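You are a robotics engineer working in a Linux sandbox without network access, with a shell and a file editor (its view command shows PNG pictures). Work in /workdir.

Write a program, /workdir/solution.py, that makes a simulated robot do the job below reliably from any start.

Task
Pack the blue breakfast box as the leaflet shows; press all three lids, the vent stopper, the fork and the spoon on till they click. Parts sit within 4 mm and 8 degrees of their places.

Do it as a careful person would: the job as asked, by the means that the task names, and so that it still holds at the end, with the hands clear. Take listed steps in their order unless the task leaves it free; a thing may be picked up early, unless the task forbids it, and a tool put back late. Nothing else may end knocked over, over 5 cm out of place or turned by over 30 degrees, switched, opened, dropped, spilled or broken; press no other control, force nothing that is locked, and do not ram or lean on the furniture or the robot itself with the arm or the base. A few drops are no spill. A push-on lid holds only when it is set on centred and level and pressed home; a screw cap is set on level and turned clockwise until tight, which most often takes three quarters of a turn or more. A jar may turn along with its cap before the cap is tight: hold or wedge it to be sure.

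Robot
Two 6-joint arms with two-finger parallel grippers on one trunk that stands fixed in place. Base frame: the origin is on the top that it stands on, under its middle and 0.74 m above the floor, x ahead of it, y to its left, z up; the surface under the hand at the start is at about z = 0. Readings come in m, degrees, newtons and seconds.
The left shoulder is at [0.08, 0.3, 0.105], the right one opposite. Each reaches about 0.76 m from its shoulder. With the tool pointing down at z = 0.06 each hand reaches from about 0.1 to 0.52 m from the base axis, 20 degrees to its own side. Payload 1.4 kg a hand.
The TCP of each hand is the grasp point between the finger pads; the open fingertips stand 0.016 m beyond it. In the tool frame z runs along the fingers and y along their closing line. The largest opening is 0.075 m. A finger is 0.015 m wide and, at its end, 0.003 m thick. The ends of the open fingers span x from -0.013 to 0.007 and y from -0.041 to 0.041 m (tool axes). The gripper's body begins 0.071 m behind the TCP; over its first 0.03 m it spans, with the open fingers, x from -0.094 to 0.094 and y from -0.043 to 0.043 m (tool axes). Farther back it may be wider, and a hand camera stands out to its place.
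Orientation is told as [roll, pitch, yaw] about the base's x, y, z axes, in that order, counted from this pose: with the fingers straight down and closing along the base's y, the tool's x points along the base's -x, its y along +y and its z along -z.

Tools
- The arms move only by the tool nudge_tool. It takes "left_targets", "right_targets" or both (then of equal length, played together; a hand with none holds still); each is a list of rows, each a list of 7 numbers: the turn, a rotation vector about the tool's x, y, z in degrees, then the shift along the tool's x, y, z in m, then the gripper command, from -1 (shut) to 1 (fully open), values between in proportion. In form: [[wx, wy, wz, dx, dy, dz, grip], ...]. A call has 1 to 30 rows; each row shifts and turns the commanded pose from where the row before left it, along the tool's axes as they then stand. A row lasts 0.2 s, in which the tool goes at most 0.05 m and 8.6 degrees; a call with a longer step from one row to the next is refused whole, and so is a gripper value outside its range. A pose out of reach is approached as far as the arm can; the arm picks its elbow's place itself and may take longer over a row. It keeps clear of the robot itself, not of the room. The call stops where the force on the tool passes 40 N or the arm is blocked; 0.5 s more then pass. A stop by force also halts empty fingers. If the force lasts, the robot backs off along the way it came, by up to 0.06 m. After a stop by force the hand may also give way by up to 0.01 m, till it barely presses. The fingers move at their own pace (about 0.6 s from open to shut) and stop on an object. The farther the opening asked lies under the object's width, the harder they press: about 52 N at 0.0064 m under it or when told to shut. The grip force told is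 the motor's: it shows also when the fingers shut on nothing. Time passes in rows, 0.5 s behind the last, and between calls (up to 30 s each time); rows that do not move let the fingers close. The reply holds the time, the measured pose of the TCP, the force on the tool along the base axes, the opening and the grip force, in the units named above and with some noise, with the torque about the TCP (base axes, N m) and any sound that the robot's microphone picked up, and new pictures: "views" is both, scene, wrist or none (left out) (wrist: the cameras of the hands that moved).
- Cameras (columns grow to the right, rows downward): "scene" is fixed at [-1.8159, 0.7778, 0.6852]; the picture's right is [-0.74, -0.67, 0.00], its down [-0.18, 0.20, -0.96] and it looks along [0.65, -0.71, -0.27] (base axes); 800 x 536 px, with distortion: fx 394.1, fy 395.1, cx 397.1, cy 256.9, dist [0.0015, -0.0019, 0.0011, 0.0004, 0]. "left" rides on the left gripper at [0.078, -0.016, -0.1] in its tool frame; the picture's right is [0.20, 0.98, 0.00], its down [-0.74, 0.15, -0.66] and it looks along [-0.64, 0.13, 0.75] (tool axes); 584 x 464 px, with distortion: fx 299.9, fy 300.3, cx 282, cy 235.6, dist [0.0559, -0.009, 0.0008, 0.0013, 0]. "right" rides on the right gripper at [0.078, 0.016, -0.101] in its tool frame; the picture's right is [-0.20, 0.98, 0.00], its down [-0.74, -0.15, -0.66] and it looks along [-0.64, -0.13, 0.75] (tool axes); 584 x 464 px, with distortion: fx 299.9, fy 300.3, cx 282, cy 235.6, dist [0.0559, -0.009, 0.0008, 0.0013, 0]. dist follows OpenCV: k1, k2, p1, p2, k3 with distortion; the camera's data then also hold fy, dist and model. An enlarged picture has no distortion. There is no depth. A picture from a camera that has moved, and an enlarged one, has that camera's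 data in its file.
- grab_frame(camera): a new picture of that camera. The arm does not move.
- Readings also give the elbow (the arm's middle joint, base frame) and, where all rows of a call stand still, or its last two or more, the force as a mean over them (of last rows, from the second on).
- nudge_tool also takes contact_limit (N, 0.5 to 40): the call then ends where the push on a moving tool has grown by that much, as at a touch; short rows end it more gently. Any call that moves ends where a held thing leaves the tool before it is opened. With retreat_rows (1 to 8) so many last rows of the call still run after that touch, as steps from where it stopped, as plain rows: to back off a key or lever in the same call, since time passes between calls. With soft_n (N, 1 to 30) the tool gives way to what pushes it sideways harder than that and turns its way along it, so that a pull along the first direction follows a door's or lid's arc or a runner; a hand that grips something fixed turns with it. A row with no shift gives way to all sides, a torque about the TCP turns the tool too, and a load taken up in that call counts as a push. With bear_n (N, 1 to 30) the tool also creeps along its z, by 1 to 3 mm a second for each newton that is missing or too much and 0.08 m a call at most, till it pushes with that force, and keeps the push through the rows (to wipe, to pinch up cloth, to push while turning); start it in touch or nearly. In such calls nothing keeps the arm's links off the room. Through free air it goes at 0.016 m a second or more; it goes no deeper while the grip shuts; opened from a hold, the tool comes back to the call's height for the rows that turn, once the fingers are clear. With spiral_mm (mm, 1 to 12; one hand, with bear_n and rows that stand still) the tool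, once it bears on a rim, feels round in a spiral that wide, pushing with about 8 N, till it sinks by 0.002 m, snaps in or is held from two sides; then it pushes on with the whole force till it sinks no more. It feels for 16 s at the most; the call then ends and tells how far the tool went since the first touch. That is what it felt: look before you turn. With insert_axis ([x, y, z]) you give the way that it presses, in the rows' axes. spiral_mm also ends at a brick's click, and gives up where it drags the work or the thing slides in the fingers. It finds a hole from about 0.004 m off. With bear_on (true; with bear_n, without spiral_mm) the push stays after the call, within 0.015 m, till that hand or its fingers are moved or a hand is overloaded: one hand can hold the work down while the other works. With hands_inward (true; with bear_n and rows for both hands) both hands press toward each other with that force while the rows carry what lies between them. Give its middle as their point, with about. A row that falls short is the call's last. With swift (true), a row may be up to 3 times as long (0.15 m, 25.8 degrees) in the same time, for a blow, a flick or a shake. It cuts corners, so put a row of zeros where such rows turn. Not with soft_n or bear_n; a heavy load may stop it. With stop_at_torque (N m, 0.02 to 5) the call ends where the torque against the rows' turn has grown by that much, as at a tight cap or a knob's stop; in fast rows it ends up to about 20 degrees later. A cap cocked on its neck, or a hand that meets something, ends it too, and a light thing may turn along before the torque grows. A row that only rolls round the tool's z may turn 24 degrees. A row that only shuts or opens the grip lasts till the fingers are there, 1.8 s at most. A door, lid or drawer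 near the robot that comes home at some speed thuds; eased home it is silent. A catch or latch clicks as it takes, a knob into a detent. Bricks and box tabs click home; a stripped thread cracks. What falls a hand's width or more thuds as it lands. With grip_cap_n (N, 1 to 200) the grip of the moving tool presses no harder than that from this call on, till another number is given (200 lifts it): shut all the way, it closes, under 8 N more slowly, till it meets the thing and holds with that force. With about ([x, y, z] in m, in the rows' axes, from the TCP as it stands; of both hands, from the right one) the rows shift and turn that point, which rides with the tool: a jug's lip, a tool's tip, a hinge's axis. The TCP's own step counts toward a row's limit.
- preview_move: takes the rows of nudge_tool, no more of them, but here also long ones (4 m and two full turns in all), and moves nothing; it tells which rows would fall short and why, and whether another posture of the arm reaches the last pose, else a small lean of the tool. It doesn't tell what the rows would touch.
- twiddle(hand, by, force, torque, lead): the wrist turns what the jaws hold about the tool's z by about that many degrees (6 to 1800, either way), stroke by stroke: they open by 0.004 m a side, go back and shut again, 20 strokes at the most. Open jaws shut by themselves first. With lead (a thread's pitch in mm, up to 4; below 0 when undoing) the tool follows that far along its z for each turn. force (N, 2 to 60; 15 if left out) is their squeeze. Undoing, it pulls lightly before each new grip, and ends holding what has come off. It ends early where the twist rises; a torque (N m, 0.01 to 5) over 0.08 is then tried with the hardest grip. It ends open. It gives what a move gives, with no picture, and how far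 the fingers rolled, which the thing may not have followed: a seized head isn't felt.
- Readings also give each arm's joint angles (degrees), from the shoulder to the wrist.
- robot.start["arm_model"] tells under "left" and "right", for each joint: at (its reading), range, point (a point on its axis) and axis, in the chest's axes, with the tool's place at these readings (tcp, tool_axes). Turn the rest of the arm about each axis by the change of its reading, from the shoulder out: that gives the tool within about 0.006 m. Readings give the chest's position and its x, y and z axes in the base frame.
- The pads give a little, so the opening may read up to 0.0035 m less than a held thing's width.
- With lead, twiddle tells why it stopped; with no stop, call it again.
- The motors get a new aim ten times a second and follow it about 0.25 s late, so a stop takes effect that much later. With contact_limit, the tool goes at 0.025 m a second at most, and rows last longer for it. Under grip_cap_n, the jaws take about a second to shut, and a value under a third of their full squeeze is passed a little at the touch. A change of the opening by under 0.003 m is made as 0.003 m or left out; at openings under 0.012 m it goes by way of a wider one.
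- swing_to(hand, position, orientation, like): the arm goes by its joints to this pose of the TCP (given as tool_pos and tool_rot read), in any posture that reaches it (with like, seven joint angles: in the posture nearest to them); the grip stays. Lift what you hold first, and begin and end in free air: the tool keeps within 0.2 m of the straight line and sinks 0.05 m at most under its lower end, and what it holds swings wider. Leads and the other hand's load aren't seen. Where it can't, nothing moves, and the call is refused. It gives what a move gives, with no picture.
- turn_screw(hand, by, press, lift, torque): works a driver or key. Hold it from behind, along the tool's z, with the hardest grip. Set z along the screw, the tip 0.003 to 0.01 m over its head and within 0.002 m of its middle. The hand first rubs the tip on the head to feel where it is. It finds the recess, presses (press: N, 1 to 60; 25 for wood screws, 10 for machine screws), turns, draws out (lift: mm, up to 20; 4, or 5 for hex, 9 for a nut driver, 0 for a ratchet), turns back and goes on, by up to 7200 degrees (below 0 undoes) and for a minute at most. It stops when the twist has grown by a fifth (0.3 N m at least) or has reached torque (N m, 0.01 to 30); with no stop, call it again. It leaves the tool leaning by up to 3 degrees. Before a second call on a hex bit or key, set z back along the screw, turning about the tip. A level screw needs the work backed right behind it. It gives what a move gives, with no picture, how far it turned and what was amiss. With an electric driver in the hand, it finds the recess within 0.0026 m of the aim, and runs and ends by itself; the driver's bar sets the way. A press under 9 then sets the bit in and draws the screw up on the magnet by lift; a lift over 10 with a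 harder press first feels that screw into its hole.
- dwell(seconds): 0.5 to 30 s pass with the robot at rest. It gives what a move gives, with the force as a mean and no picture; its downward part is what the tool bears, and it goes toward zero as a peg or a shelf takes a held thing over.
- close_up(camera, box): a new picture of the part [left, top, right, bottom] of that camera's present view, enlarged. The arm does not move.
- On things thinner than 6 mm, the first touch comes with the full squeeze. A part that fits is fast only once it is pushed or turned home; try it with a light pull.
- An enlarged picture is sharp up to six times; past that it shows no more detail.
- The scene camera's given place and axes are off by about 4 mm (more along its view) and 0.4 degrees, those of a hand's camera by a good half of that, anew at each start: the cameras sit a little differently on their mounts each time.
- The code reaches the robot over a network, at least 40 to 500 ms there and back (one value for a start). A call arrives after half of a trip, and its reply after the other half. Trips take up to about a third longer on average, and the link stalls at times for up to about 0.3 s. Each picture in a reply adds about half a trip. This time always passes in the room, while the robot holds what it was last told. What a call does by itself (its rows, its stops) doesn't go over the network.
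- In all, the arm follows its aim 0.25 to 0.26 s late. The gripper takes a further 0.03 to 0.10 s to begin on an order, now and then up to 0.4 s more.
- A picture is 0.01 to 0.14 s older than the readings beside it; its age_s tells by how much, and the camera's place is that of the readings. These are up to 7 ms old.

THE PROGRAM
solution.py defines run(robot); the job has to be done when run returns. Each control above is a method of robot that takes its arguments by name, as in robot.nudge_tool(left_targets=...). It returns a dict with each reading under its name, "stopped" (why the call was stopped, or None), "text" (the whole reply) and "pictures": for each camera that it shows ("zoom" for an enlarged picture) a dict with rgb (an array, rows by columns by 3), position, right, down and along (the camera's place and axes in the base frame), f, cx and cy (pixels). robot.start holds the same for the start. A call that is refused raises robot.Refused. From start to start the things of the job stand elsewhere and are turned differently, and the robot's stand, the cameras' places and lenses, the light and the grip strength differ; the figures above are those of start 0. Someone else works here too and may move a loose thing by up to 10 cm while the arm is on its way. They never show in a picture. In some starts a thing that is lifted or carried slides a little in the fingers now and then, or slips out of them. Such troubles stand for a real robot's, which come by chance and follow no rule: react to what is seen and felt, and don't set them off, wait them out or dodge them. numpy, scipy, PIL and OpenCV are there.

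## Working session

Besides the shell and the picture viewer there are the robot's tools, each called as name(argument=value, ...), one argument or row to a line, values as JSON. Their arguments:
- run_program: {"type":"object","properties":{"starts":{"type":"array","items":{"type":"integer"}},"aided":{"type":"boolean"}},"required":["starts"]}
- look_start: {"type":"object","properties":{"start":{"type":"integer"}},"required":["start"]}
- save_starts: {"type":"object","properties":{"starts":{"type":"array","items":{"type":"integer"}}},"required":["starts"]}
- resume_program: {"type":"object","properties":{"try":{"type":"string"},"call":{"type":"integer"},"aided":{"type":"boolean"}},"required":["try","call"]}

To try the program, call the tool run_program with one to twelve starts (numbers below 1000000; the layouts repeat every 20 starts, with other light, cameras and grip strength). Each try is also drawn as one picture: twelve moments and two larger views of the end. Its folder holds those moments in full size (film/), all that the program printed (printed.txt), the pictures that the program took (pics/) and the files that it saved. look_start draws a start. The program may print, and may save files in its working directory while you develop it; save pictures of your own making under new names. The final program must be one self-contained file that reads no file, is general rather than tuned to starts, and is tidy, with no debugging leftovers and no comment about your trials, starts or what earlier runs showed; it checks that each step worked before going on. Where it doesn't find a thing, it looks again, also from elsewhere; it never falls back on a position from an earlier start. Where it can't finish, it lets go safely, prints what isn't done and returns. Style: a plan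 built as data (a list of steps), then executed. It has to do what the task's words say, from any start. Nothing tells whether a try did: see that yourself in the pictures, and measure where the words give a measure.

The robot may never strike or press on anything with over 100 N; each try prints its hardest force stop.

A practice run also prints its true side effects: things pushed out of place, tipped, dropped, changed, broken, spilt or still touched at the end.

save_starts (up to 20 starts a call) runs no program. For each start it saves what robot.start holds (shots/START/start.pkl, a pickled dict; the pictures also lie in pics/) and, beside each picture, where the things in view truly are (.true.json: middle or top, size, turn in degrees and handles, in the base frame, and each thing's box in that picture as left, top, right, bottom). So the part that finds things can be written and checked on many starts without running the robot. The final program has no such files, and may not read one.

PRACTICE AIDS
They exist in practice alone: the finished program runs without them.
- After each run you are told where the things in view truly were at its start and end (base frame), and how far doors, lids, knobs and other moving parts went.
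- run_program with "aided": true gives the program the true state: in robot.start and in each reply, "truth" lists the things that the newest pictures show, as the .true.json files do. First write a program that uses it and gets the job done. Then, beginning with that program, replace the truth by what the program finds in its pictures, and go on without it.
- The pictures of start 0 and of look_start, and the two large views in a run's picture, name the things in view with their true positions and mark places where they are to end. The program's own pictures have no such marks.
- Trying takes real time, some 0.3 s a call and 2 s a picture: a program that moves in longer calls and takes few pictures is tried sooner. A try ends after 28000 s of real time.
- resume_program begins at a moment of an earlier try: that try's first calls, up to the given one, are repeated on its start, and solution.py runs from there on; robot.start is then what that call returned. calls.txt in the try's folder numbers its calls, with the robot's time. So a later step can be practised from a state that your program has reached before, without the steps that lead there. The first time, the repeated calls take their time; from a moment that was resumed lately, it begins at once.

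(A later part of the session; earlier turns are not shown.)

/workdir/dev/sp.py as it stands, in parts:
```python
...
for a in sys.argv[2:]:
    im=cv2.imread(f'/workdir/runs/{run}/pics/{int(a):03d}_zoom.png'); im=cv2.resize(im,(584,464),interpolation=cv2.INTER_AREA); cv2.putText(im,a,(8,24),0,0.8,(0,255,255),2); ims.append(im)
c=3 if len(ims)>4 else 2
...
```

run_program(
  starts=[249,250],
)

```text
start 249: the program ran to its end; ended at 1074 s after 560 calls; force stops 0; side effects: none; picture: runs/102_start249/film.png
truly, at the start (base frame, m): blue breakfast box middle [0.334, -0.075, 0.028], turned -84.0 degrees; long divider middle [0.404, 0.128, 0.033], turned -90.0 degrees; short divider middle [0.259, 0.13, 0.033], turned 0.0 degrees; green dip pot middle [0.31, 0.072, 0.024], turned 130.0 degrees; red dip pot middle [0.234, 0.295, 0.028], turned -90.0 degrees; toasted sandwich middle [0.139, 0.161, 0.016], turned 44.0 degrees; toasted sandwich middle [0.342, 0.306, 0.026], turned -93.0 degrees; green pot lid middle [0.314, 0.21, 0.015], turned -90.0 degrees; red pot lid middle [0.416, 0.279, 0.015], turned -73.0 degrees; box lid middle [0.404, -0.325, 0.026], turned -90.0 degrees; orange vent stopper middle [0.244, -0.443, 0.019], turned -112.0 degrees; orange fork middle [0.234, -0.309, 0.023], turned -90.0 degrees; orange spoon middle [0.294, -0.308, 0.023], turned -90.0 degrees; grey packing board middle [0.344, 0.235, 0.013], turned -90.0 degrees; black packing board middle [0.344, -0.355, 0.009], turned -90.0 degrees; leaflet middle [0.612, -0.042, 0.133], turned -88.0 degrees
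truly, at the end (base frame, m): blue breakfast box middle [0.334, -0.077, 0.028], turned -84.0 degrees; long divider middle [0.336, -0.098, 0.027], turned -84.0 degrees; toasted sandwich middle [0.302, -0.043, 0.02], turned -84.0 degrees; red pot lid middle [0.309, -0.138, 0.037], turned 51.0 degrees; box lid middle [0.334, -0.077, 0.064], turned -84.0 degrees; orange vent stopper middle [0.341, -0.151, 0.063], turned 59.0 degrees; orange fork middle [0.291, -0.081, 0.068], turned -84.0 degrees; orange spoon middle [0.376, -0.072, 0.068], turned -84.0 degrees; napkin middle [0.326, -0.62, 0.024], its own corners [[0.333, -0.635, 0.001], [0.389, -0.701, 0.005], [0.402, -0.629, 0.031], [0.207, -0.533, 0.003]], 23% lying open; black packing board middle [0.344, -0.355, 0.009], turned -90.0 degrees; grey packing board middle [0.344, 0.235, 0.013], turned -90.0 degrees

start 250: the program ran to its end; ended at 967 s after 528 calls; force stops 0; side effects: none; picture: runs/102_start250/film.png
truly, at the start (base frame, m): blue breakfast box middle [0.333, -0.009, 0.028], turned -91.0 degrees; long divider middle [0.404, 0.178, 0.033], turned -90.0 degrees; short divider middle [0.259, 0.18, 0.033], turned 0.0 degrees; green dip pot middle [0.175, 0.222, 0.023], turned -60.0 degrees; red dip pot middle [0.234, 0.345, 0.028], turned -90.0 degrees; toasted sandwich middle [0.48, 0.363, 0.026], turned -103.0 degrees; toasted sandwich middle [0.34, 0.355, 0.026], turned -24.0 degrees; green pot lid middle [0.314, 0.26, 0.015], turned -90.0 degrees; red pot lid middle [0.196, 0.132, 0.011], turned 121.0 degrees; box lid middle [0.392, -0.255, 0.026], turned -94.0 degrees; orange fork middle [0.224, -0.228, 0.023], turned -94.0 degrees; orange spoon middle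 [0.284, -0.232, 0.023], turned -94.0 degrees; grey packing board middle [0.344, 0.285, 0.013], turned -90.0 degrees; black packing board middle [0.331, -0.281, 0.009], turned -94.0 degrees; napkin middle [0.326, -0.57, 0.024], its own corners [[0.333, -0.585, 0.001], [0.389, -0.651, 0.005], [0.402, -0.579, 0.031], [0.207, -0.483, 0.003]], 23% lying open; leaflet middle [0.602, 0.003, 0.133], turned -89.0 degrees
truly, at the end (base frame, m): blue breakfast box middle [0.333, -0.011, 0.028], turned -91.0 degrees; long divider middle [0.332, -0.032, 0.027], turned -91.0 degrees; toasted sandwich middle [0.361, 0.027, 0.02], turned 89.0 degrees; toasted sandwich middle [0.307, 0.028, 0.02], turned -91.0 degrees; box lid middle [0.333, -0.011, 0.064], turned -91.0 degrees; orange vent stopper middle [0.331, -0.085, 0.063], turned -80.0 degrees; orange fork middle [0.29, -0.009, 0.068], turned -91.0 degrees; orange spoon middle [0.376, -0.011, 0.068], turned -91.0 degrees; napkin middle [0.326, -0.57, 0.024], its own corners [[0.333, -0.585, 0.001], [0.389, -0.651, 0.005], [0.402, -0.579, 0.031], [0.207, -0.483, 0.003]], 23% lying open; black packing board middle [0.331, -0.281, 0.009], turned -94.0 degrees; grey packing board middle [0.344, 0.285, 0.013], turned -90.0 degrees
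```

```bash
cd /workdir; cat dev/sp.py; ls runs/101_start249/pics | grep png | sed 's/_zoom.png//' | tr '\n' ' '; echo; awk '{printf "%s:%s:%s ", $1,$2,substr($4,1,1)}' runs/101_start249/calls.txt | cut -d' ' -f140-240; ls runs/101_start249/film; cat $(ls runs/101_start249/pics/*zoom.json | tail -1) | tr -d ' \n' | cut -c1-600
```

```text
"""sp.py run call1 call2 ... : shows the pictures by call number"""
import sys,cv2,numpy as np
run=sys.argv[1]; ims=[]
for a in sys.argv[2:]:
    im=cv2.imread(f'/workdir/runs/{run}/pics/{int(a):03d}_zoom.png'); im=cv2.resize(im,(584,464),interpolation=cv2.INTER_AREA); cv2.putText(im,a,(8,24),0,0.8,(0,255,255),2); ims.append(im)
c=3 if len(ims)>4 else 2
while len(ims)%c: ims.append(ims[0]*0)
out=np.vstack([np.hstack(ims[i:i+c]) for i in range(0,len(ims),c)])
if out.shape[1]>1500: out=cv2.resize(out,None,fx=1500/out.shape[1],fy=1500/out.shape[1],interpolation=cv2.INTER_AREA)
cv2.imwrite('/workdir/v/a.png',out)
000_left.png 000_right.png 000_scene.png 002 005 007 010 014 016 019 021 024 026 029 031 035 037 040 042 048 051 054 057 059 071 072 075 076 081 082 088 093 096 098 104 106 116 117 120 121 126 127 133 138 140 157 159 165 167 169 172 175 184 194 200 202 221 222 225 226 230 231 237 240 242 253 255 258 260 262 264 266 269 271 273 
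140:332.4:c 141:335.5:n 142:335.8:c 143:337.0:p 144:340.6:n 145:340.9:c 146:342.0:p 147:342.3:p 148:342.5:p 149:342.8:p 150:343.1:p 151:343.4:p 152:343.6:p 153:350.2:n 154:350.6:c 155:351.7:p 156:352.0:p 157:352.2:p 158:352.5:p 159:352.8:p 160:353.1:p 161:353.4:p 162:359.8:n 163:360.1:c 164:370.6:n 165:370.9:p 166:371.2:p 167:377.6:n 168:377.9:c 169:379.8:n 170:380.0:c 171:381.4:n 172:383.0:n 173:384.3:n 174:385.3:n 175:387.0:n 176:387.3:p 177:387.6:p 178:387.9:p 179:388.3:p 180:388.6:p 181:389.0:p 182:389.3:p 183:389.6:p 184:396.4:n 185:398.4:n 186:403.2:n 187:404.2:n 188:404.4:c 189:404.8:c 190:406.5:n 191:409.2:n 192:409.5:c 193:410.0:c 194:411.6:n 195:412.5:n 196:413.5:n 197:413.7:c 198:414.1:c 199:415.6:n 200:417.6:n 201:421.1:n 202:424.6:n 203:424.9:c 204:433.8:n 205:435.2:n 206:435.4:c 207:437.2:n 208:437.5:c 209:438.8:n 210:440.7:n 211:446.5:n 212:447.5:n 213:448.6:n 214:450.6:n 215:457.5:n 216:461.5:n 217:464.8:n 218:465.0:c 219:468.1:n 220:468.4:c 221:472.2:n 222:472.4:c 223:478.0:n 224:478.2:c 225:485.7:n 226:485.9:c 227:492.1:n 228:492.4:c 229:495.7:n 230:495.9:c 231:499.6:n 232:499.8:c 233:505.4:n 234:505.7:c 235:511.1:n 236:511.4:c 237:523.0:n 238:526.1:n 
00_0s.png
01_27s.png
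02_52s.png
03_103s.png
04_124s.png
05_160s.png
06_198s.png
07_251s.png
08_299s.png
09_378s.png
10_446s.png
11_526s.png
{"position":[0.4029,0.1388,0.1794],"right":[0.7867,-0.6133,0.0701],"down":[-0.3712,-0.3792,0.8476],"along":[-0.4933,-0.6929,-0.526],"f":840.0,"cx":314.3,"cy":552.5,"age_s":0.04}
```

```bash
cd /workdir; ./py sp.py 101_start249 165 194 200 202 221 222 225 226 230 231 237 240
```

```text
(no output)
```

View /workdir/v/a.png

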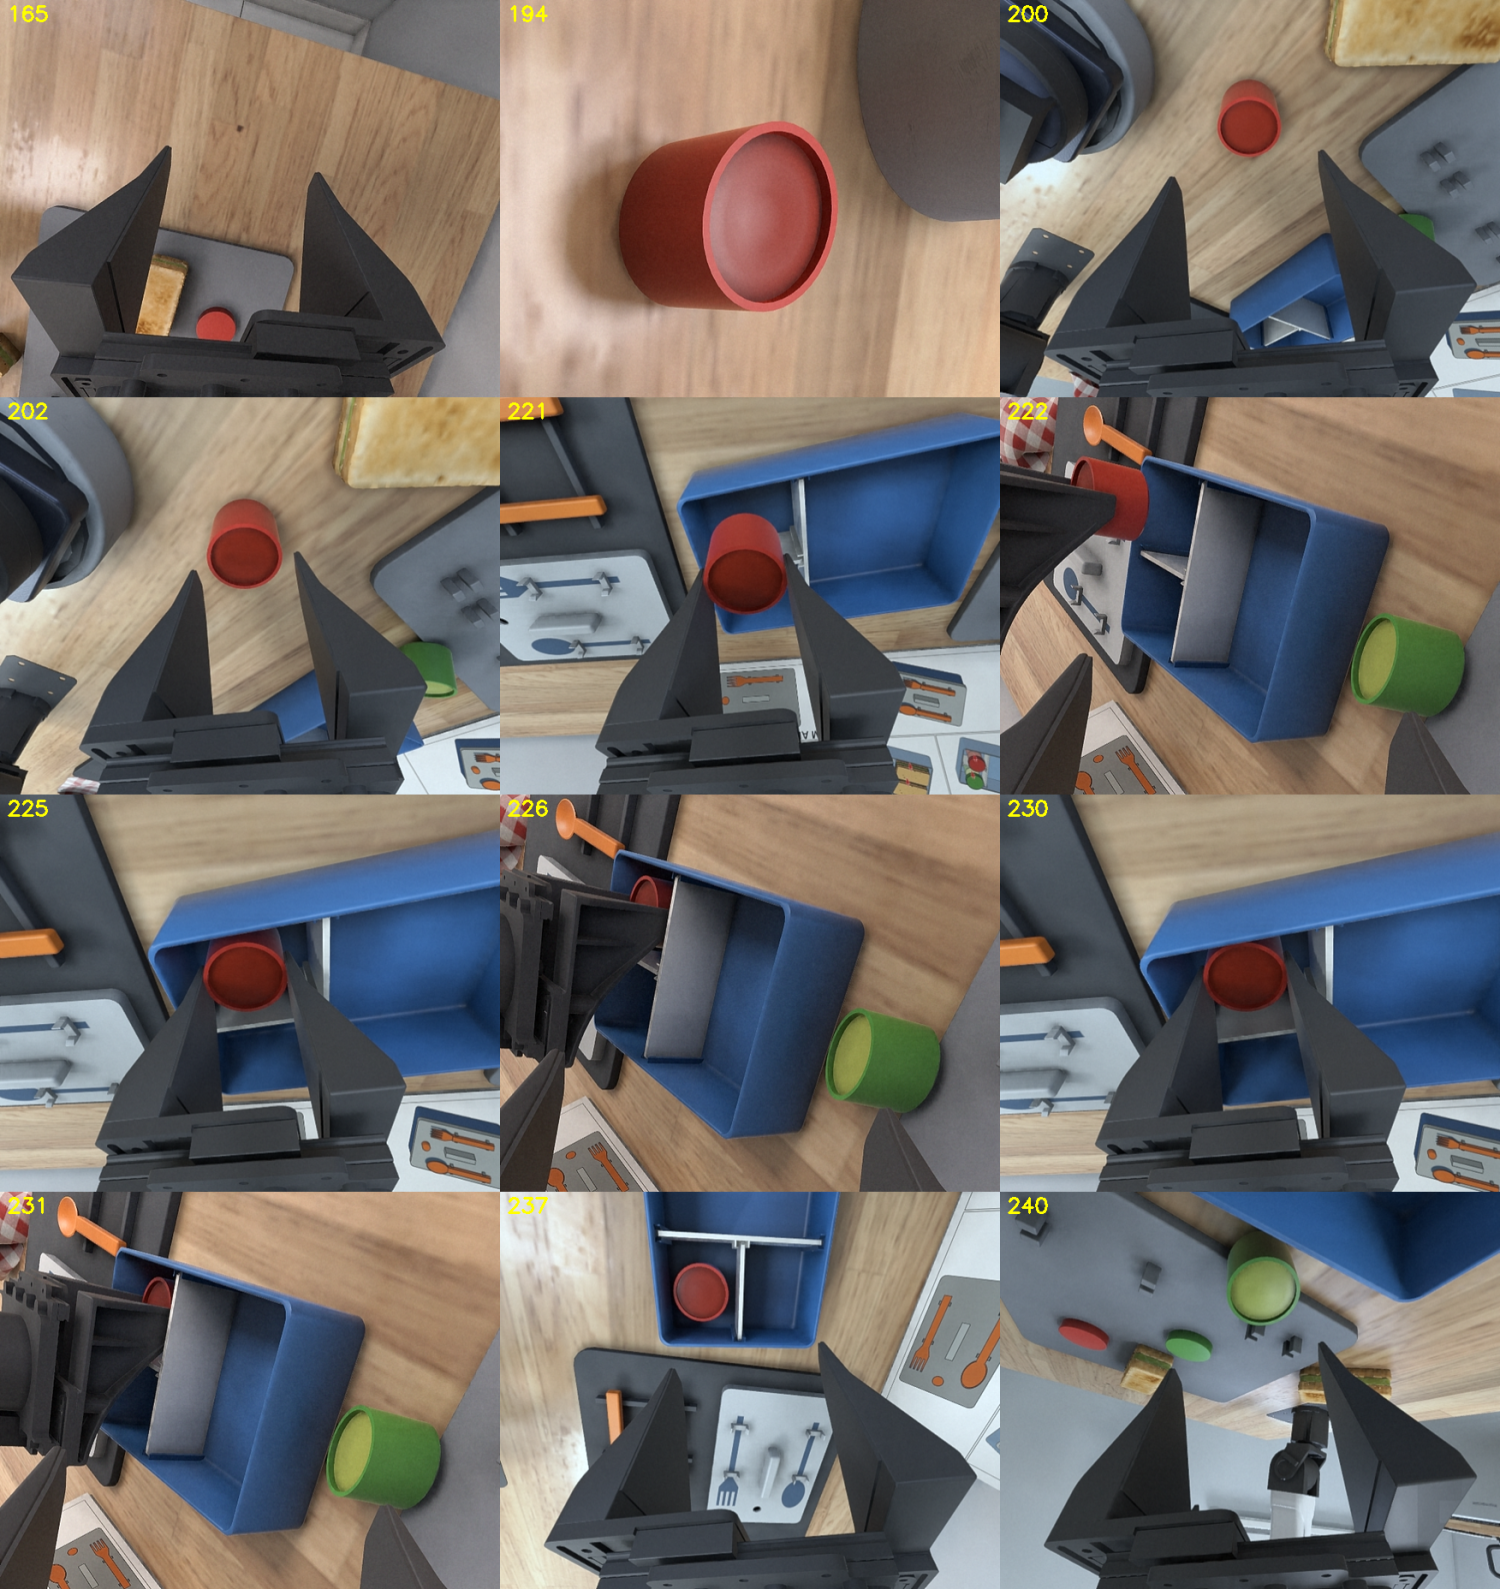

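```bash
cd /workdir; ./py sp.py 101_start249 242 253 255 258 260 262 269 271 273; ./lg 102_start249 170 260 170 | grep -n -i "carry\|STEP\|down\|setback\|find\|sight green" | head -30
```

```text
24:#183/59 down 0.31 054 0527
30:#188/60 sight green pot [0 0 0.1 0.6 -0.5 0.1] m0.68 s144
34:#190/61 sight green pot [0.1 0.1 0.1 -0.8 0.5 -0.1] m0.81 s140
38:#192/62 sight green pot [0 0 -0.1 0.8 -0.5 0.1] m0.53 s152
40:#192/62 STEP red pot lid
41:#192/62 carry red pot lid ('left', 3.8, 'relay', 0, 0)
49:#199/64 down -0.682 [-0.2 -0.2 0.1 0.1 0.3 0.7] [0 0 0]
60:#209/64 carry red pot lid ('right', 1.2, '', 0, 0)
69:#217/66 down 0.216 [-0.2 0 0.1 0.5 -0.2 -0.2] [0 0 0]
102:#238/72 down 0.667 1.03 1.03
126:#252/73 STEP green pot lid
127:#252/73 carry green pot lid ('left', 3.9, 'relay', 0, 0)
130:#255/74 sight green pot lid [0 -0.1 -0.2 1.3 -1.2 0.4] m0.97 s250
132:#257/75 sight green pot lid [0 0 0.2 -0.7 -1.5 -0.3] m0.97 s236
135:#259/75 down 0.649 [-0.1 0 -0.2 -0.9 -0.2 -0.6] [0 0 0]
```

View /workdir/v/a.png

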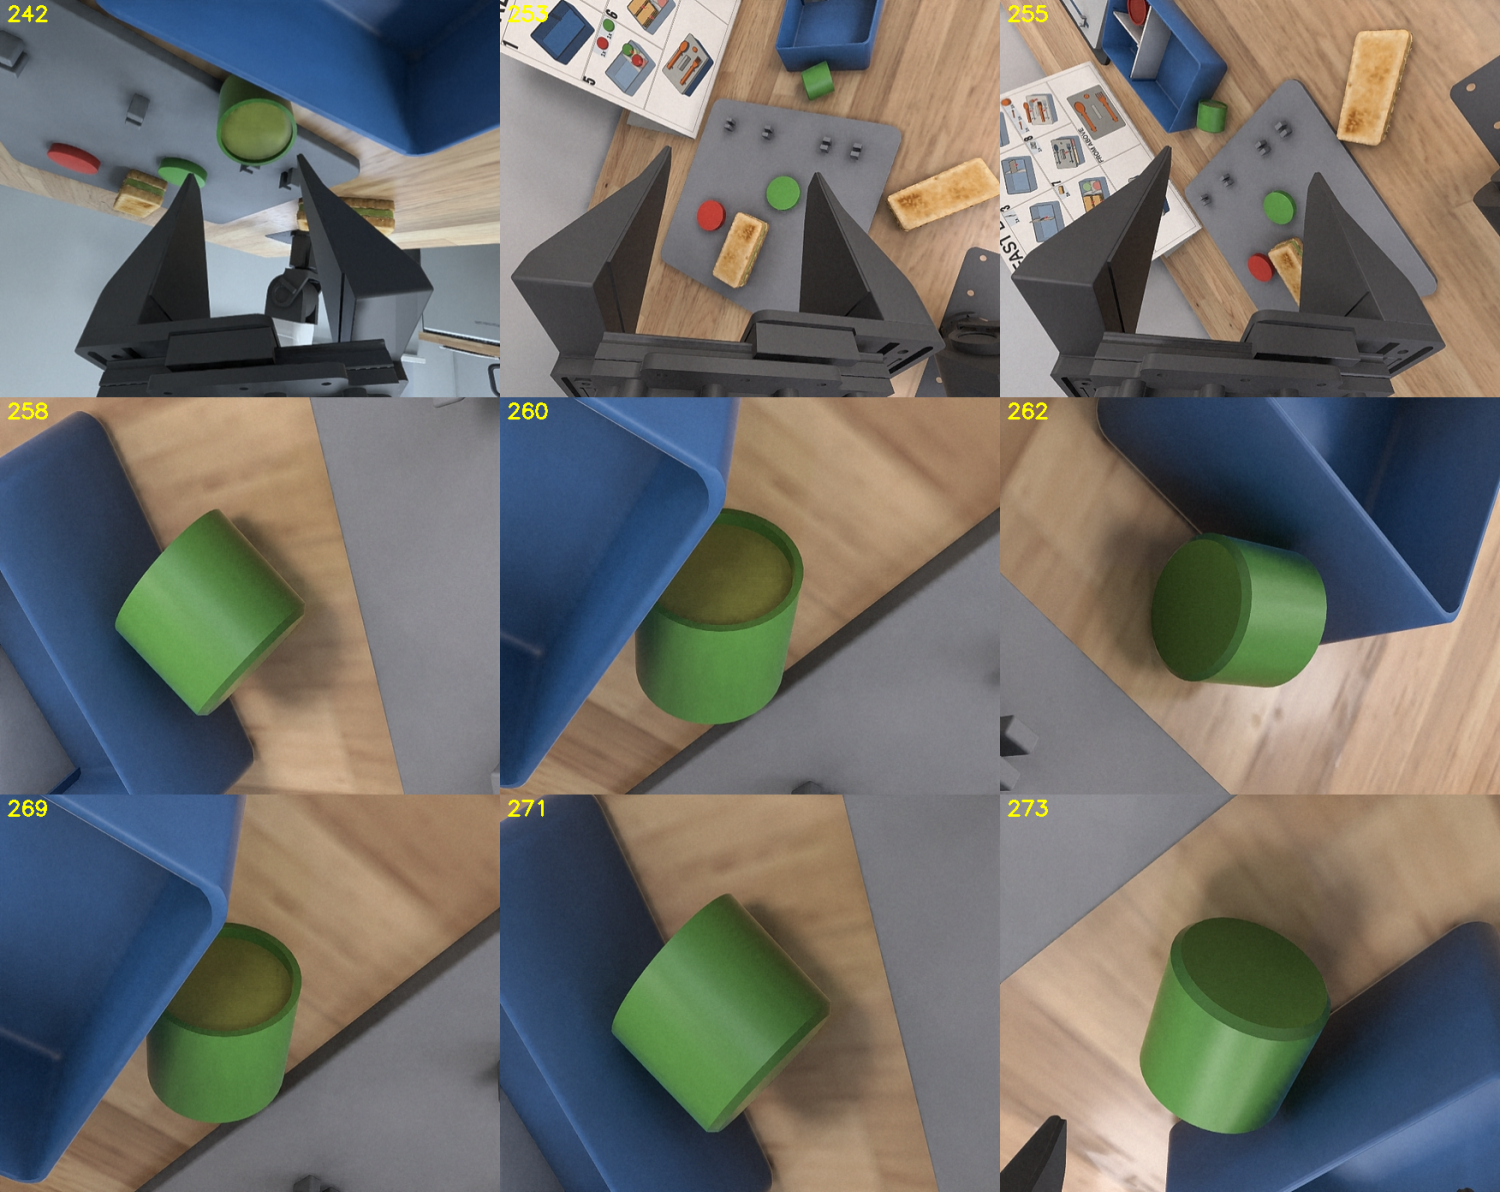

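```bash
cd /workdir; grep -n STEP runs/102_start249/log.txt | head -6; ./lg 102_start249 1 192 190 | awk '/STEP (green pot|red pot)$/{p=1} p' | grep -v "watcher\|sight box\|held\|allows" | head -70
```

```text
33:#34/16 STEP long divider
83:#70/28 STEP short divider
132:#107/40 STEP red pot
199:#158/51 STEP green pot
250:#192/62 STEP red pot lid
336:#252/73 STEP green pot lid
#107/40 STEP red pot
 .108 r n23 [169.3 -532.6 218.8] F [2 -2 2] w74.9 g0 
#109/40 carry red pot ('left', 3.1, 'relay', 0, 0)
 .110 l n13 [232 297.7 109.3] F [-3 -0 -2] w74.9 g0 
#111/41 sight red pot [0 0 0 0.4 0.5 -0.2] m1.00 s153
 .112 l n5 grip=10 [232.5 299 73.7] F [1 -1 1] w54.1 g0 
#113/42 sight red pot [0 0 -0.3 0.6 -0.2 0] m1.00 s155
 .114 l n2 cont=15 [233.8 298 66.7] F [2 -0 1] w54.1 g0 
 .115 l n4 cont=15 [233.3 298.4 49.7] F [0 -0 1] w54.1 g0 
#115/42 down -0.213 [0.3 0 0.3 0.2 0.1 0.2] [0 0 0]
 .116 l n1 [233.4 298 49.6] F [1 -1 -1] w40.3 g6 
 .117 l n1 [233.4 298 49.6] F [0 -0 1] w40.3 g6 
 .118 l n5 [234.3 297.7 108.9] F [0 1 -2] w40.3 g6 
 .119 l n21 [202.9 37.6 87.1] F [-2 3 -1] w40.3 g6 
 .120 l n9 cont=15 [202.5 36.6 47.1] F [-1 0 1] w40.3 g6 
 .121 l n2 cont=15 [201 36.3 42.2] F [-1 1 1] w40.3 g6 
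 .122 l n1 [201.2 36.4 41.9] F [-0 -0 1] w54.1 g0 
 .123 l n6 [201.7 37.4 100.7] F [1 -1 -1] w54.1 g0 
 .124 l n24 [167.3 532.1 215.9] F [-1 -2 -2] w54.1 g0 
#125/42 carry red pot ('right', 1.5, '', 0, 0)
 .127 r n27 [200.4 53.9 102.5] F [-2 -5 -1] w74.9 g0 
#128/43 sight red pot [0 0 0.1 -1.6 3.4 0] m0.77 s154
 .129 r n5 grip=10 [194.5 59.6 66.6] F [0 -3 2] w54.1 g0 
#130/44 sight red pot [0 0 0.2 -1.2 0.8 -0.2] m0.76 s156
 .131 r n2 cont=15 [194 59.2 59.5] F [2 2 1] w54.1 g0 
 .132 r n4 cont=15 [192.6 59.3 42.4] F [-0 -3 0] w54.1 g0 
#132/44 down -0.421 [0 0.1 -0.2 -0.1 0.5 0.4] [0 0 0]
 .133 r n1 [192.4 60 42.3] F [-2 -3 0] w40 g8 
 .134 r n1 [192.4 60 42.3] F [-1 -3 1] w40 g8 
 .135 r n5 [193.5 59.5 101.2] F [-0 -2 -2] w40 g8 
 .140 r n32 [306.2 -127.7 110.7] F [-4 -3 -2] w40 g8 
 .141 l n15 [303 95.5 174.5] F [0 -1 1] w74.9 g0 
 .142 r n1 [306.1 -128 110.8] F [0 0 -0] w40 g8 
#144/46 at est(56.7 -33.2 89 0)
 .145 r n3 cont=15 [307.6 -129 99.3] F [1 2 0] w40 g8 
 .146 r n10 cont=15 [308.3 -128.7 53.3] F [-1 -1 1] w40 g8 
#148/48 at est(57.7 -30.4 31.1 0)
 .149 r n1 cont=15 [308.5 -129.4 49.8] F [-2 -1 -1] w40 g8 
 .150 r n1 cont=15 [308.3 -128.7 47.2] F [1 1 1] w40 g8 
 .151 r n1 cont=15 [308.9 -129.2 44.1] F [-0 1 3] w40 g8 
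#153/50 at est(58.4 -30.2 22.5 0)
#153/50 down 0.548 0.578 0.576
 .154 r n1 [308.8 -129.2 44.3] F [-1 0 0] w44.2 g0 
 .155 r n6 [308.8 -129.6 104.6] F [0 0 -1] w44.2 g0 
 .156 l n15 [168.4 531.8 219.6] F [0 0 -1] w74.9 g0 
 .157 r n12 [340.1 -157.4 148.3] F [1 0 1] w74.9 g0 
#158/51 sight red pot [-0.1 0 0 -0.1 -0.4 0.1] m1.00 s137
#158/51 seated [-0.1 0.1 0 0.1 -0.8 0.1] est(58.8 -30.4 22 0)
#158/51 STEP green pot
#158/51 carry green pot ('right', 4, '', 32, 10)
 .160 r n31 [306.5 70.1 100.2] F [-4 -3 -1] w74.9 g0 
#161/52 sight green pot [-0.6 0 -0.1 -1.6 1.6 -0.2] m0.80 s110
 .162 r n3 grip=10 [304.9 75.1 82.2] F [-2 -4 -1] w54.1 g0 
#163/53 sight green pot [-0.1 0.1 0 -0.3 1.1 -0.3] m0.85 s100
 .164 r n2 cont=15 [305.3 74.2 76.7] F [2 2 0] w54.1 g0 
 .165 r n5 cont=15 [304.8 73.6 52.2] F [-0 0 2] w54.1 g0 
#165/53 down -0.362 [-0.1 0.1 -0.1 0.8 0.3 -0.1] [0 0 0]
 .166 r n1 [304.9 74.1 51.8] F [1 0 1] w39.8 g8 
 .167 r n1 [304.9 74.1 51.8] F [0 0 1] w39.8 g8 
 .168 r n6 [304.7 73.2 108.6] F [-3 -3 -3] w39.8 g8 
 .170 r n46 [368.8 -123.6 112.3] F [-3 -2 -0] w39.8 g8 
 .171 l n16 [350 78.3 157.9] F [-0 0 2] w74.9 g0 
 .172 r n1 [368.9 -123.5 112.4] F [-2 -1 -1] w39.8 g8 
#174/55 at est(59.4 29.6 89.4 0)
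 .175 r n3 cont=15 [369.5 -122.1 100.3] F [0 1 1] w39.8 g8 
 .176 r n10 cont=15 [369.2 -121.2 54.3] F [0 -1 2] w39.8 g8 
#178/57 at est(57.3 30.5 31.7 0)
 .179 r n1 cont=15 [369.2 -122 50.6] F [0 -0 0] w39.8 g8 
 .180 r n1 cont=15 [368.8 -121.9 47.5] F [1 -1 1] w39.8 g8 
 .181 r n1 cont=15 [369.5 -122.1 45.2] F [1 -0 3] w39.8 g7 
```

```bash
cd /workdir; cat src/i_holds.py; sed -n 118,176p src/d_parts.py
```

```text
# ---------------------------------------------------------- choosing a hold

PITCHES = np.radians([0, -10, 10, -20, 20, -30, 30, -40, 40, -45, 45, -50, 50])
ROUND = np.arange(24) * 15 * DEG
HOVER, PLAY, ASIDE = 60 * MM, 3 * MM, 10 * MM
RELAY, STEEP = 1.5, 0.57
OUTLINE = np.vstack([PALM.skin(40 * MM), BRACKET.corners[:8]])
PROFILE = np.vstack([OUTLINE, np.unique(FINGERS[0].corners * [1, 0, 1], axis=0)])


@dataclass
class Carry:
    """How an arm takes a part somewhere: the part's pose when gripped, the tool's pose on it, and its pose after.

    Close to the robot, the shutting fingers may first draw the part aside to where it is gripped.
    """
    cost: float
    arm: Arm
    start: np.ndarray
    hold: np.ndarray
    width: float
    seat: np.ndarray
    relay: bool


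@cache
def holds(kind, tipped):
    """The poses of the tool on a part, with the width and the cost of each."""
    found, rolls = [], np.radians(kind.rolls)
    for rest, grips in list(zip(kind.rests, kind.grips.values()))[:None if tipped else 1]:
        for (rank, (tip, line, width)), flip, pitch, roll in product(enumerate(grips), (0, HALF), PITCHES, rolls):
            low_corner = shift(np.clip(pitch / (20 * DEG), -1, 1) * 4 * MM, 0, -16 * MM)
            deeper = shift(z=-abs(np.sin(roll)) * width * MM / 2)
            tips = shift(*np.array(tip) * MM) @ deeper @ spin(2, line * DEG + flip)
            found.append((inverse(rest) @ tips @ DOWN @ spin(0, roll) @ spin(1, pitch) @ low_corner,
                          (width + 25 * abs(roll)) * MM, 0.1 * (rank > 0) + abs(roll) / (4 * DEG)))
    return [np.array(column) for column in zip(*found)]


def alike(kind, T):
    """The poses that are as good as T."""
    return T @ spin(2, np.arange(0, WHOLE - 0.01, kind.period) if kind.period else ROUND)


def reach_cost(arm, tools, rise):
    """The cost of coming down on each tool pose from rise above; inf where the joints can't."""
    cost = np.full(tools.shape[:-2], np.inf)
    steep = (tools[..., 2, 2] < -STEEP) & (np.abs(tools[..., 2, 1]) < 0.45)
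    tools = tools[steep]
    low, high, hover = (arm.margin(arm.model.joints(shift(z=z) @ tools)) for z in (0, rise, HOVER))
    margin, (shoulder, pole) = np.minimum(low, high), arm.berth(tools)
    awkward = ((np.arccos(np.clip(-tools[:, 2, 2], -1, 1)) / (25 * DEG)) ** 2 + 0.6 * ramp(tools[:, 2, 0], 0, -0.5)
               + 2 * ramp(margin, 12 * DEG, 0) ** 2 + (hover < 3 * DEG)
               + 3 * ramp(shoulder, 0.18, 0.135) ** 2 + 2 * ramp(pole, 0.16, 0.13))
    cost[steep] = np.where((margin > 3 * DEG) & (shoulder > 0.12), awkward, np.inf)
    return cost


def strain(arm, tools, openings, rise, shapes):
    """The cost of reaching each tool pose, and of the little room that the hand has there."""
    flat, openings = tools.reshape(-1, 4, 4), np.broadcast_to(openings, tools.shape[:-2]).ravel()
    _, first, back = np.unique(flat.reshape(-1, 16).round(4) + 0.0, axis=0, return_index=True, return_inverse=True)
    cost = reach_cost(arm, flat[first], rise)
    able = np.flatnonzero(np.isfinite(cost))
    for some in np.array_split(able, len(able) // 40 + 1) if len(able) else ():
        skin = arm.skin(arm.model.joints(flat[first[some]]), openings[first[some]])
        on_the_way = np.hstack([skin[:, 2 * len(FINGER_SKIN):] + z * MM * UP for z in (6, 13, 22, 35)])
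        room = np.minimum(gaps(skin, shapes, 8 * MM), gaps(on_the_way, shapes, 12 * MM) - 4 * MM)
        cost[some] += np.where(room > 0, 3 * ramp(room, 4 * MM, 0) ** 2 + 0.4 * ramp(room, 8 * MM, 4 * MM), np.inf)
    return cost[back].reshape(tools.shape[:-2])


@dataclass
class Site:
    """A place of a part, given by its alike poses, and the cost of each hold there: by arm, pose and hold."""
    ways: np.ndarray
    costs: np.ndarray

    @cached_property
    def asked(self):
        """The holds about which the robot has been asked."""
        return np.zeros(self.costs.shape, bool)

    @property
    def least(self):
        return self.costs.min(1)


class Planner:
    """Finds the best next carry of a part: to one of its goals, or else to a spot on the way there.

    A spot serves to change the arm or the hold, or to stand up a part that lies on its side.
    """

    def __init__(self, world, arms, thing, goals, rise):
        self.world, self.arms, self.thing = world, arms, thing
        self.tipped = thing.kind.rest_of(thing.pose) > 0
        self.holds, self.widths, self.ranks = holds(thing.kind, self.tipped)
        self.holder = next((arm for arm in arms if arm.held), None)
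        if self.holder:
            self.holds = np.vstack([self.holds, [inverse(self.holder.in_hand)]])
            self.widths, self.ranks = np.r_[self.widths, self.holder.gripped], np.r_[self.ranks, 0]
        self.start = self.in_hand() if self.holder else self.at_rest()
        self.goal = self.site(goals, (-0.75 if thing.kind.shut else 0.5) * MM, rise, world.shapes(thing))
        upward = (goals[:, None] @ self.holds)[..., 2, :3]
        self.goal.costs += np.where(upward[..., 0] < -0.55, np.inf, 6 * ramp(upward[..., 2], -0.82, -0.7))

    def site(self, ways, play, rise, shapes, extra=0.0):
        tools = ways[:, None] @ self.holds
        extra = extra + self.ranks + 4 * (headroom(self.world.clutter * CLUTTER, apply(tools, OUTLINE)) < 0)
        costs = [strain(arm, tools, self.widths + 2 * play, rise, shapes) + extra for arm in self.arms]
        return Site(ways, np.array(costs))

    def in_hand(self):
        """The site of a part that is held, with no hold but the present one."""
        costs = np.full((len(self.arms), 1, len(self.holds)), np.inf)
        costs[self.arms.index(self.holder), 0, -1] = 0
        return Site(self.thing.pose[None], costs)

    def at_rest(self):
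        """The site where the part lies; holds that would catch another thing between the fingers are ruled out."""
        thing, world = self.thing, self.world
        ways, boxed = alike(thing.kind, thing.pose), world.over_box(thing.middle, 0)
        cramped = not boxed and self.arms[0].cramped(shift(*thing.middle) @ DOWN)
        asides = np.repeat([0, ASIDE, -ASIDE] if cramped and thing.kind.stable else [0], len(ways))
        ways = np.resize(ways, (len(asides), 4, 4)) @ np.array([shift(y=aside) for aside in asides])
        asides = np.abs(asides[:, None])
        play, rise = (MM, HOVER) if boxed else (PLAY, HOVER / 2)
        site = self.site(ways, asides + play, rise, world.shapes(), asides / ASIDE)
        jaws = np.array([block((-5 * MM, 5 * MM), np.linspace(-0.5, 0.5, 25) * w, (0, 15 * MM)) for w in self.widths])
        jaws = apply(site.ways[:, None] @ self.holds, jaws)
        caught = gaps(np.concatenate(jaws), world.screens(thing, thing.parent), 1 * MM, table=False) < 0
        site.costs[:, caught.reshape(jaws.shape[:2])] = np.inf
        return site

    def avoid(self, carry):
        """Makes picks like that of a failed carry cost more."""
        apart = inverse(carry.start @ carry.hold) @ self.start.ways[:, None] @ self.holds
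        angles = np.arccos(np.clip((np.trace(apart, axis1=2, axis2=3) - 2) / 2, -1, 1))
        near = norm(apart[..., :3, 3]) < 0.05
        self.start.costs[self.arms.index(carry.arm)] += 2.5 * ramp(angles, 90 * DEG, 0) * near

    def spread(self, first, spots):
        """The cost of getting from a site to each spot, by way of others; all are given by the costs of their holds."""
        held = first
        for _ in range(1 + 2 * self.tipped):
            there = (spots + held).min((1, 2)) + RELAY
            held = np.minimum(first, (spots + there[:, None, None]).min(0))
        return there

    def detour(self, T):
        """The cost of how far a spot lies out of the way."""
        start, goal, spot = self.thing.pose[:2, 3], self.goal.ways[0, :2, 3], T[..., :2, 3]
        return norm(spot - start) + norm(spot - goal) - norm(goal - start)

    def spots(self):
        """The most promising sites for setting the part down."""
        thing, kind, relief = self.thing, self.thing.kind, self.world.relief(self.thing)
        poses, rough = [], []
        for rest in range(len(kind.rests) if self.tipped and not kind.period else 1):
            free = self.world.spots(thing, kind.rests[rest])
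            free = free[np.argsort(norm(free[:, :2, 3] - self.goal.ways[0, :2, 3]))[:600 + 1200 * self.tipped]]
            poses.append(free[np.random.default_rng(0).permutation(len(free))[:150]])
            tools = np.array([alike(kind, T)[::1 if kind.period else 2] for T in poses[-1]])[:, :, None] @ self.holds
            down = tools[..., 2, 2] < -STEEP
            tools[down] *= (headroom(relief, apply(tools[down], PROFILE)) > 0.5 * MM)[:, None, None]
            extra = self.ranks + self.detour(poses[-1])[:, None]
            rough.append(np.stack([reach_cost(arm, tools, HOVER).min(1) + extra for arm in self.arms], axis=1))
        through = sum(self.spread(end.least, np.vstack(rough)) for end in (self.start, self.goal))
        chosen = [some[i] for some, costs in zip(poses, np.split(through, np.cumsum([len(p) for p in poses])))
                  for i in np.argsort(costs)[:6] if np.isfinite(costs[i])]
        return [self.site(alike(kind, T), PLAY, HOVER, self.world.shapes(thing), self.detour(T)) for T in chosen]

    def choose(self, tightness, direct=True):
        """The best carry whose two ends the robot allows, if there is one."""
        ends, spots = [self.goal] * direct, None
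        while True:
            first, last = self.start.least, self.goal.least
            handy = (first + last).min() < first.min() + last.min() + 2 * RELAY
            if spots is None and not (direct and handy) and not self.thing.parent and self.thing.kind.stable:
                spots = self.spots()
                ends += spots
            if not ends:
                return None
            onward = np.r_[[0] * direct, self.spread(last, np.array([s.least for s in spots])) if spots else []]
            totals = np.array([first + end.least + cost for end, cost in zip(ends, onward)])
            if not np.isfinite(totals.min()):
                return None
            end, arm, hold = np.unravel_index(totals.argmin(), totals.shape)
            poses = []
            for site in (self.start, ends[end]):
                way = site.costs[arm, :, hold].argmin()
                if not (site is self.start and self.holder or site.asked[arm, way, hold]):
                    tools = site.ways[:, None] @ self.holds
                    same = (np.abs(tools - tools[way, hold]) < [0.1, 0.1, 0.1, 6 * MM]).all((2, 3))
                    site.costs[arm][same & ~site.asked[arm]] += tightness(self.arms[arm], tools[way, hold])
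                    site.asked[arm] |= same
                    break
                poses.append(site.ways[way])
            else:
                return Carry(totals.min(), self.arms[arm], poses[0], self.holds[hold], self.widths[hold],
                             poses[1], ends[end] is not self.goal)
        """Whether it stands on its own."""
        return np.ptp(self.shape.corners, axis=0)[:2].min() > 10 * MM

    @property
    def portable(self):
        return bool(self.grips[UPRIGHT])

    def period_at(self, rest):
        """The turn about the vertical after which it is the same, when it lies in this way."""
        return self.period if abs(rest[2, 2]) > 0.9 else WHOLE

    def tilts(self, T):
        """How far a pose is tilted from each of the rests."""
        ups = np.array([rest[2, :3] for rest in self.rests])
        return np.arccos((ups @ T[2, :3]).clip(-1, 1)) if self.period else np.abs(np.arccos(ups[:, 2]) - lean_of(T))

    def rest_of(self, T):
        """The number of the rest that is nearest to a pose."""
        return int(self.tilts(T).argmin())


def round_grips(width, upright, lying, over, along=0):
    """Grips across a round thing, from the height of the fingertips for each way that it lies."""
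    return {UPRIGHT: [((0, 0, upright), 0, width)], ON_SIDE: [((along, 0, lying), 0, width)],
            OVER: [((0, 0, over), 0, width)]}


def streak(start, end, aside):
    """Points along a line, each paired with one beside it."""
    line = np.linspace(start, end, 8)
    return np.stack([line, line + aside], axis=1) * MM


HALF, WHOLE = np.pi, 2 * np.pi
SLOTS = [streak((91, 0, 25), (91, 0, 50), (0, aside, 0)) for aside in (14, -14)] + [
    streak((20, y, 25), (20, y, 50), (aside, 0, 0)) for y in (-57, 57) for aside in (14, -14)]
RIBS = [streak((3.5, y, 45), (5, y, 45), (0, 4 * y, 0)) for y in (-3.5, 3.5)] + [
    streak((5.7, y, 10), (5.7, y, 40), (0, 3, 0)) for y in range(-9, 9, 3)]
PRINTS = [streak((30, 43, 11), (58, 43, 11), (0, -21, 0)), streak((72, 0, 11), (76, 0, 11), (0, 12, 0))]
CUTLERY_GRIPS = {UPRIGHT: [((-20, 0, z), 0, 12) for z in (0, 3)]}
RAILS = [(RAIL, shift(x * MM)) for x in (-55, 15)]
KINDS = {
    'leaflet': Kind(LEAFLET, HALF, 0, 0, reach=25),
    'board': Kind(BOARD, HALF / 2, 0, 10),
    'box': Kind(BOX, WHOLE, 0, 40, marks=SLOTS),
    'long divider': Kind(LONG_DIVIDER, WHOLE, 10, 45, {UPRIGHT: [((0, y, 31), 90, 3) for y in (-22, 22)]}, reach=3,
                         marks=RIBS, stands=[(HOLDER, shift(y=y * MM)) for y in (-35, 35)], sure=1),
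    'short divider': Kind(SHORT_DIVIDER, HALF, 10, 45, {UPRIGHT: [((0, y, 31), 90, 3) for y in (0, -10, 10)]}, reach=3,
                          stands=[(HOLDER, shift(y=y * MM)) for y in (-21, 21)], sure=1),
    'pot': Kind(POT, 0, 5, 20, round_grips(41, 23, 16, 20), 10, lean=8, sure=0.85),
    'pot lid': Kind(POT_LID, 0, 5, 7, round_grips(48, 3.5, 19, 3.5), lean=8, sure=0.8),
    'sandwich': Kind(SANDWICH, HALF, 5, 25, {UPRIGHT: [((x, 0, 21), 0, 43) for x in (0, -10, 10)]}, 2, 38, lean=8,
                     rolls=(0, -8, 8, -16, 16)),
    'box lid': Kind(BOX_LID, WHOLE, 8, 10, {UPRIGHT: [((0, 0, 15), 0, 12)]}, lean=4, marks=PRINTS),
    'stopper': Kind(STOPPER, 0, 2, 12, round_grips(18, 8, 4.5, 8.5, 2.5) | {LEANING: [((1.7, 0, 6.5), 0, 18)]},
                    lean=8, reach=8, sure=1, sway=0.5),
    'fork': Kind(FORK, WHOLE, 18, 5, CUTLERY_GRIPS, lean=1, stands=RAILS),
    'spoon': Kind(SPOON, WHOLE, 18, 5, CUTLERY_GRIPS, lean=1, stands=RAILS),
}
```

```bash
cd /workdir; cat > solution.py <<'EOF'
import numpy as np
def run(robot):
    print(robot.start['right_tool_pos'],robot.start['right_tool_rot'],robot.start['right_ft_force'],robot.start['right_width'],robot.start['stopped'])
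    robot.close_up(camera='right',box=[0,0,584,464])
    for w in (47,43.9,40.8,0):
        r=robot.nudge_tool(right_targets=[[0,0,0,0,0,0,w/37.5-1]]); print(r['right_width'],r['right_gripper_force'],r['stopped'],r.get('heard'))
        robot.close_up(camera='right',box=[0,0,584,464])
EOF
```

```text
(no output)
```

resume_program(
  try="101_start249",
  call=210,
)

```text
start 249: the program ran to its end; ended at 456 s after 9 calls; force stops 0; side effects: lunch green is still touched; picture: runs/103_start249/film.png
truly, at the start (base frame, m): blue breakfast box middle [0.334, -0.075, 0.028], turned -84.0 degrees; long divider middle [0.404, 0.128, 0.033], turned -90.0 degrees; short divider middle [0.259, 0.13, 0.033], turned 0.0 degrees; green dip pot middle [0.31, 0.072, 0.024], turned 130.0 degrees; red dip pot middle [0.234, 0.295, 0.028], turned -90.0 degrees; toasted sandwich middle [0.139, 0.161, 0.016], turned 44.0 degrees; toasted sandwich middle [0.342, 0.306, 0.026], turned -93.0 degrees; green pot lid middle [0.314, 0.21, 0.015], turned -90.0 degrees; red pot lid middle [0.416, 0.279, 0.015], turned -73.0 degrees; box lid middle [0.404, -0.325, 0.026], turned -90.0 degrees; orange vent stopper middle [0.244, -0.443, 0.019], turned -112.0 degrees; orange fork middle [0.234, -0.309, 0.023], turned -90.0 degrees; orange spoon middle [0.294, -0.308, 0.023], turned -90.0 degrees; grey packing board middle [0.344, 0.235, 0.013], turned -90.0 degrees; black packing board middle [0.344, -0.355, 0.009], turned -90.0 degrees; leaflet middle [0.612, -0.042, 0.133], turned -88.0 degrees
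truly, at the end (base frame, m): blue breakfast box middle [0.334, -0.076, 0.028], turned -84.0 degrees; long divider middle [0.336, -0.098, 0.027], turned -84.0 degrees; short divider middle [0.341, -0.133, 0.027], turned -84.0 degrees; green dip pot middle [0.311, 0.069, 0.026], turned 136.0 degrees; red dip pot middle [0.311, -0.137, 0.022], turned -14.0 degrees; toasted sandwich middle [0.139, 0.161, 0.016], turned 44.0 degrees; toasted sandwich middle [0.342, 0.307, 0.026], turned -93.0 degrees; green pot lid middle [0.314, 0.211, 0.015], turned -90.0 degrees; red pot lid middle [0.416, 0.28, 0.015], turned -73.0 degrees; box lid middle [0.404, -0.325, 0.026], turned -90.0 degrees; orange vent stopper middle [0.244, -0.443, 0.019], turned -112.0 degrees; orange fork middle [0.234, -0.309, 0.023], turned -90.0 degrees; orange spoon middle [0.294, -0.308, 0.023], turned -90.0 degrees; grey packing board middle [0.344, 0.236, 0.013], turned -90.0 degrees; leaflet middle [0.612, -0.042, 0.133], turned -88.0 degrees; black packing board middle [0.344, -0.355, 0.009], turned -90.0 degrees
[0.3035, 0.0736, 0.054] [-20.0, -28.0, 140.4] [1.7, 0.2, 7.4] 0.0484 None
0.0484 1.5 None None
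0.0465 6.3 None None
0.0465 6.6 None None
0.0465 6.4 None None
```

```bash
cd /workdir; ./py - <<'EOF'
import cv2,glob,numpy as np
key=lambda f:int(f.split('/')[-1].split('_')[0])
L=lambda r:sorted(glob.glob('/workdir/runs/%s/pics/*zoom.png'%r),key=key)
a=L('103_start249'); b=L('102_start249')
fs=['/workdir/runs/101_start249/pics/240_zoom.png','/workdir/runs/101_start249/pics/242_zoom.png',a[0],a[-1],b[51],b[52]]
ims=[cv2.resize(cv2.resize(cv2.imread(f),(584,464),interpolation=cv2.INTER_AREA)[40:280,150:450],(500,400),interpolation=cv2.INTER_CUBIC) for f in fs]
cv2.imwrite('/workdir/v/a.png',np.vstack([np.hstack(ims[:3]),np.hstack(ims[3:])]))
EOF
```

```text
(no output)
```

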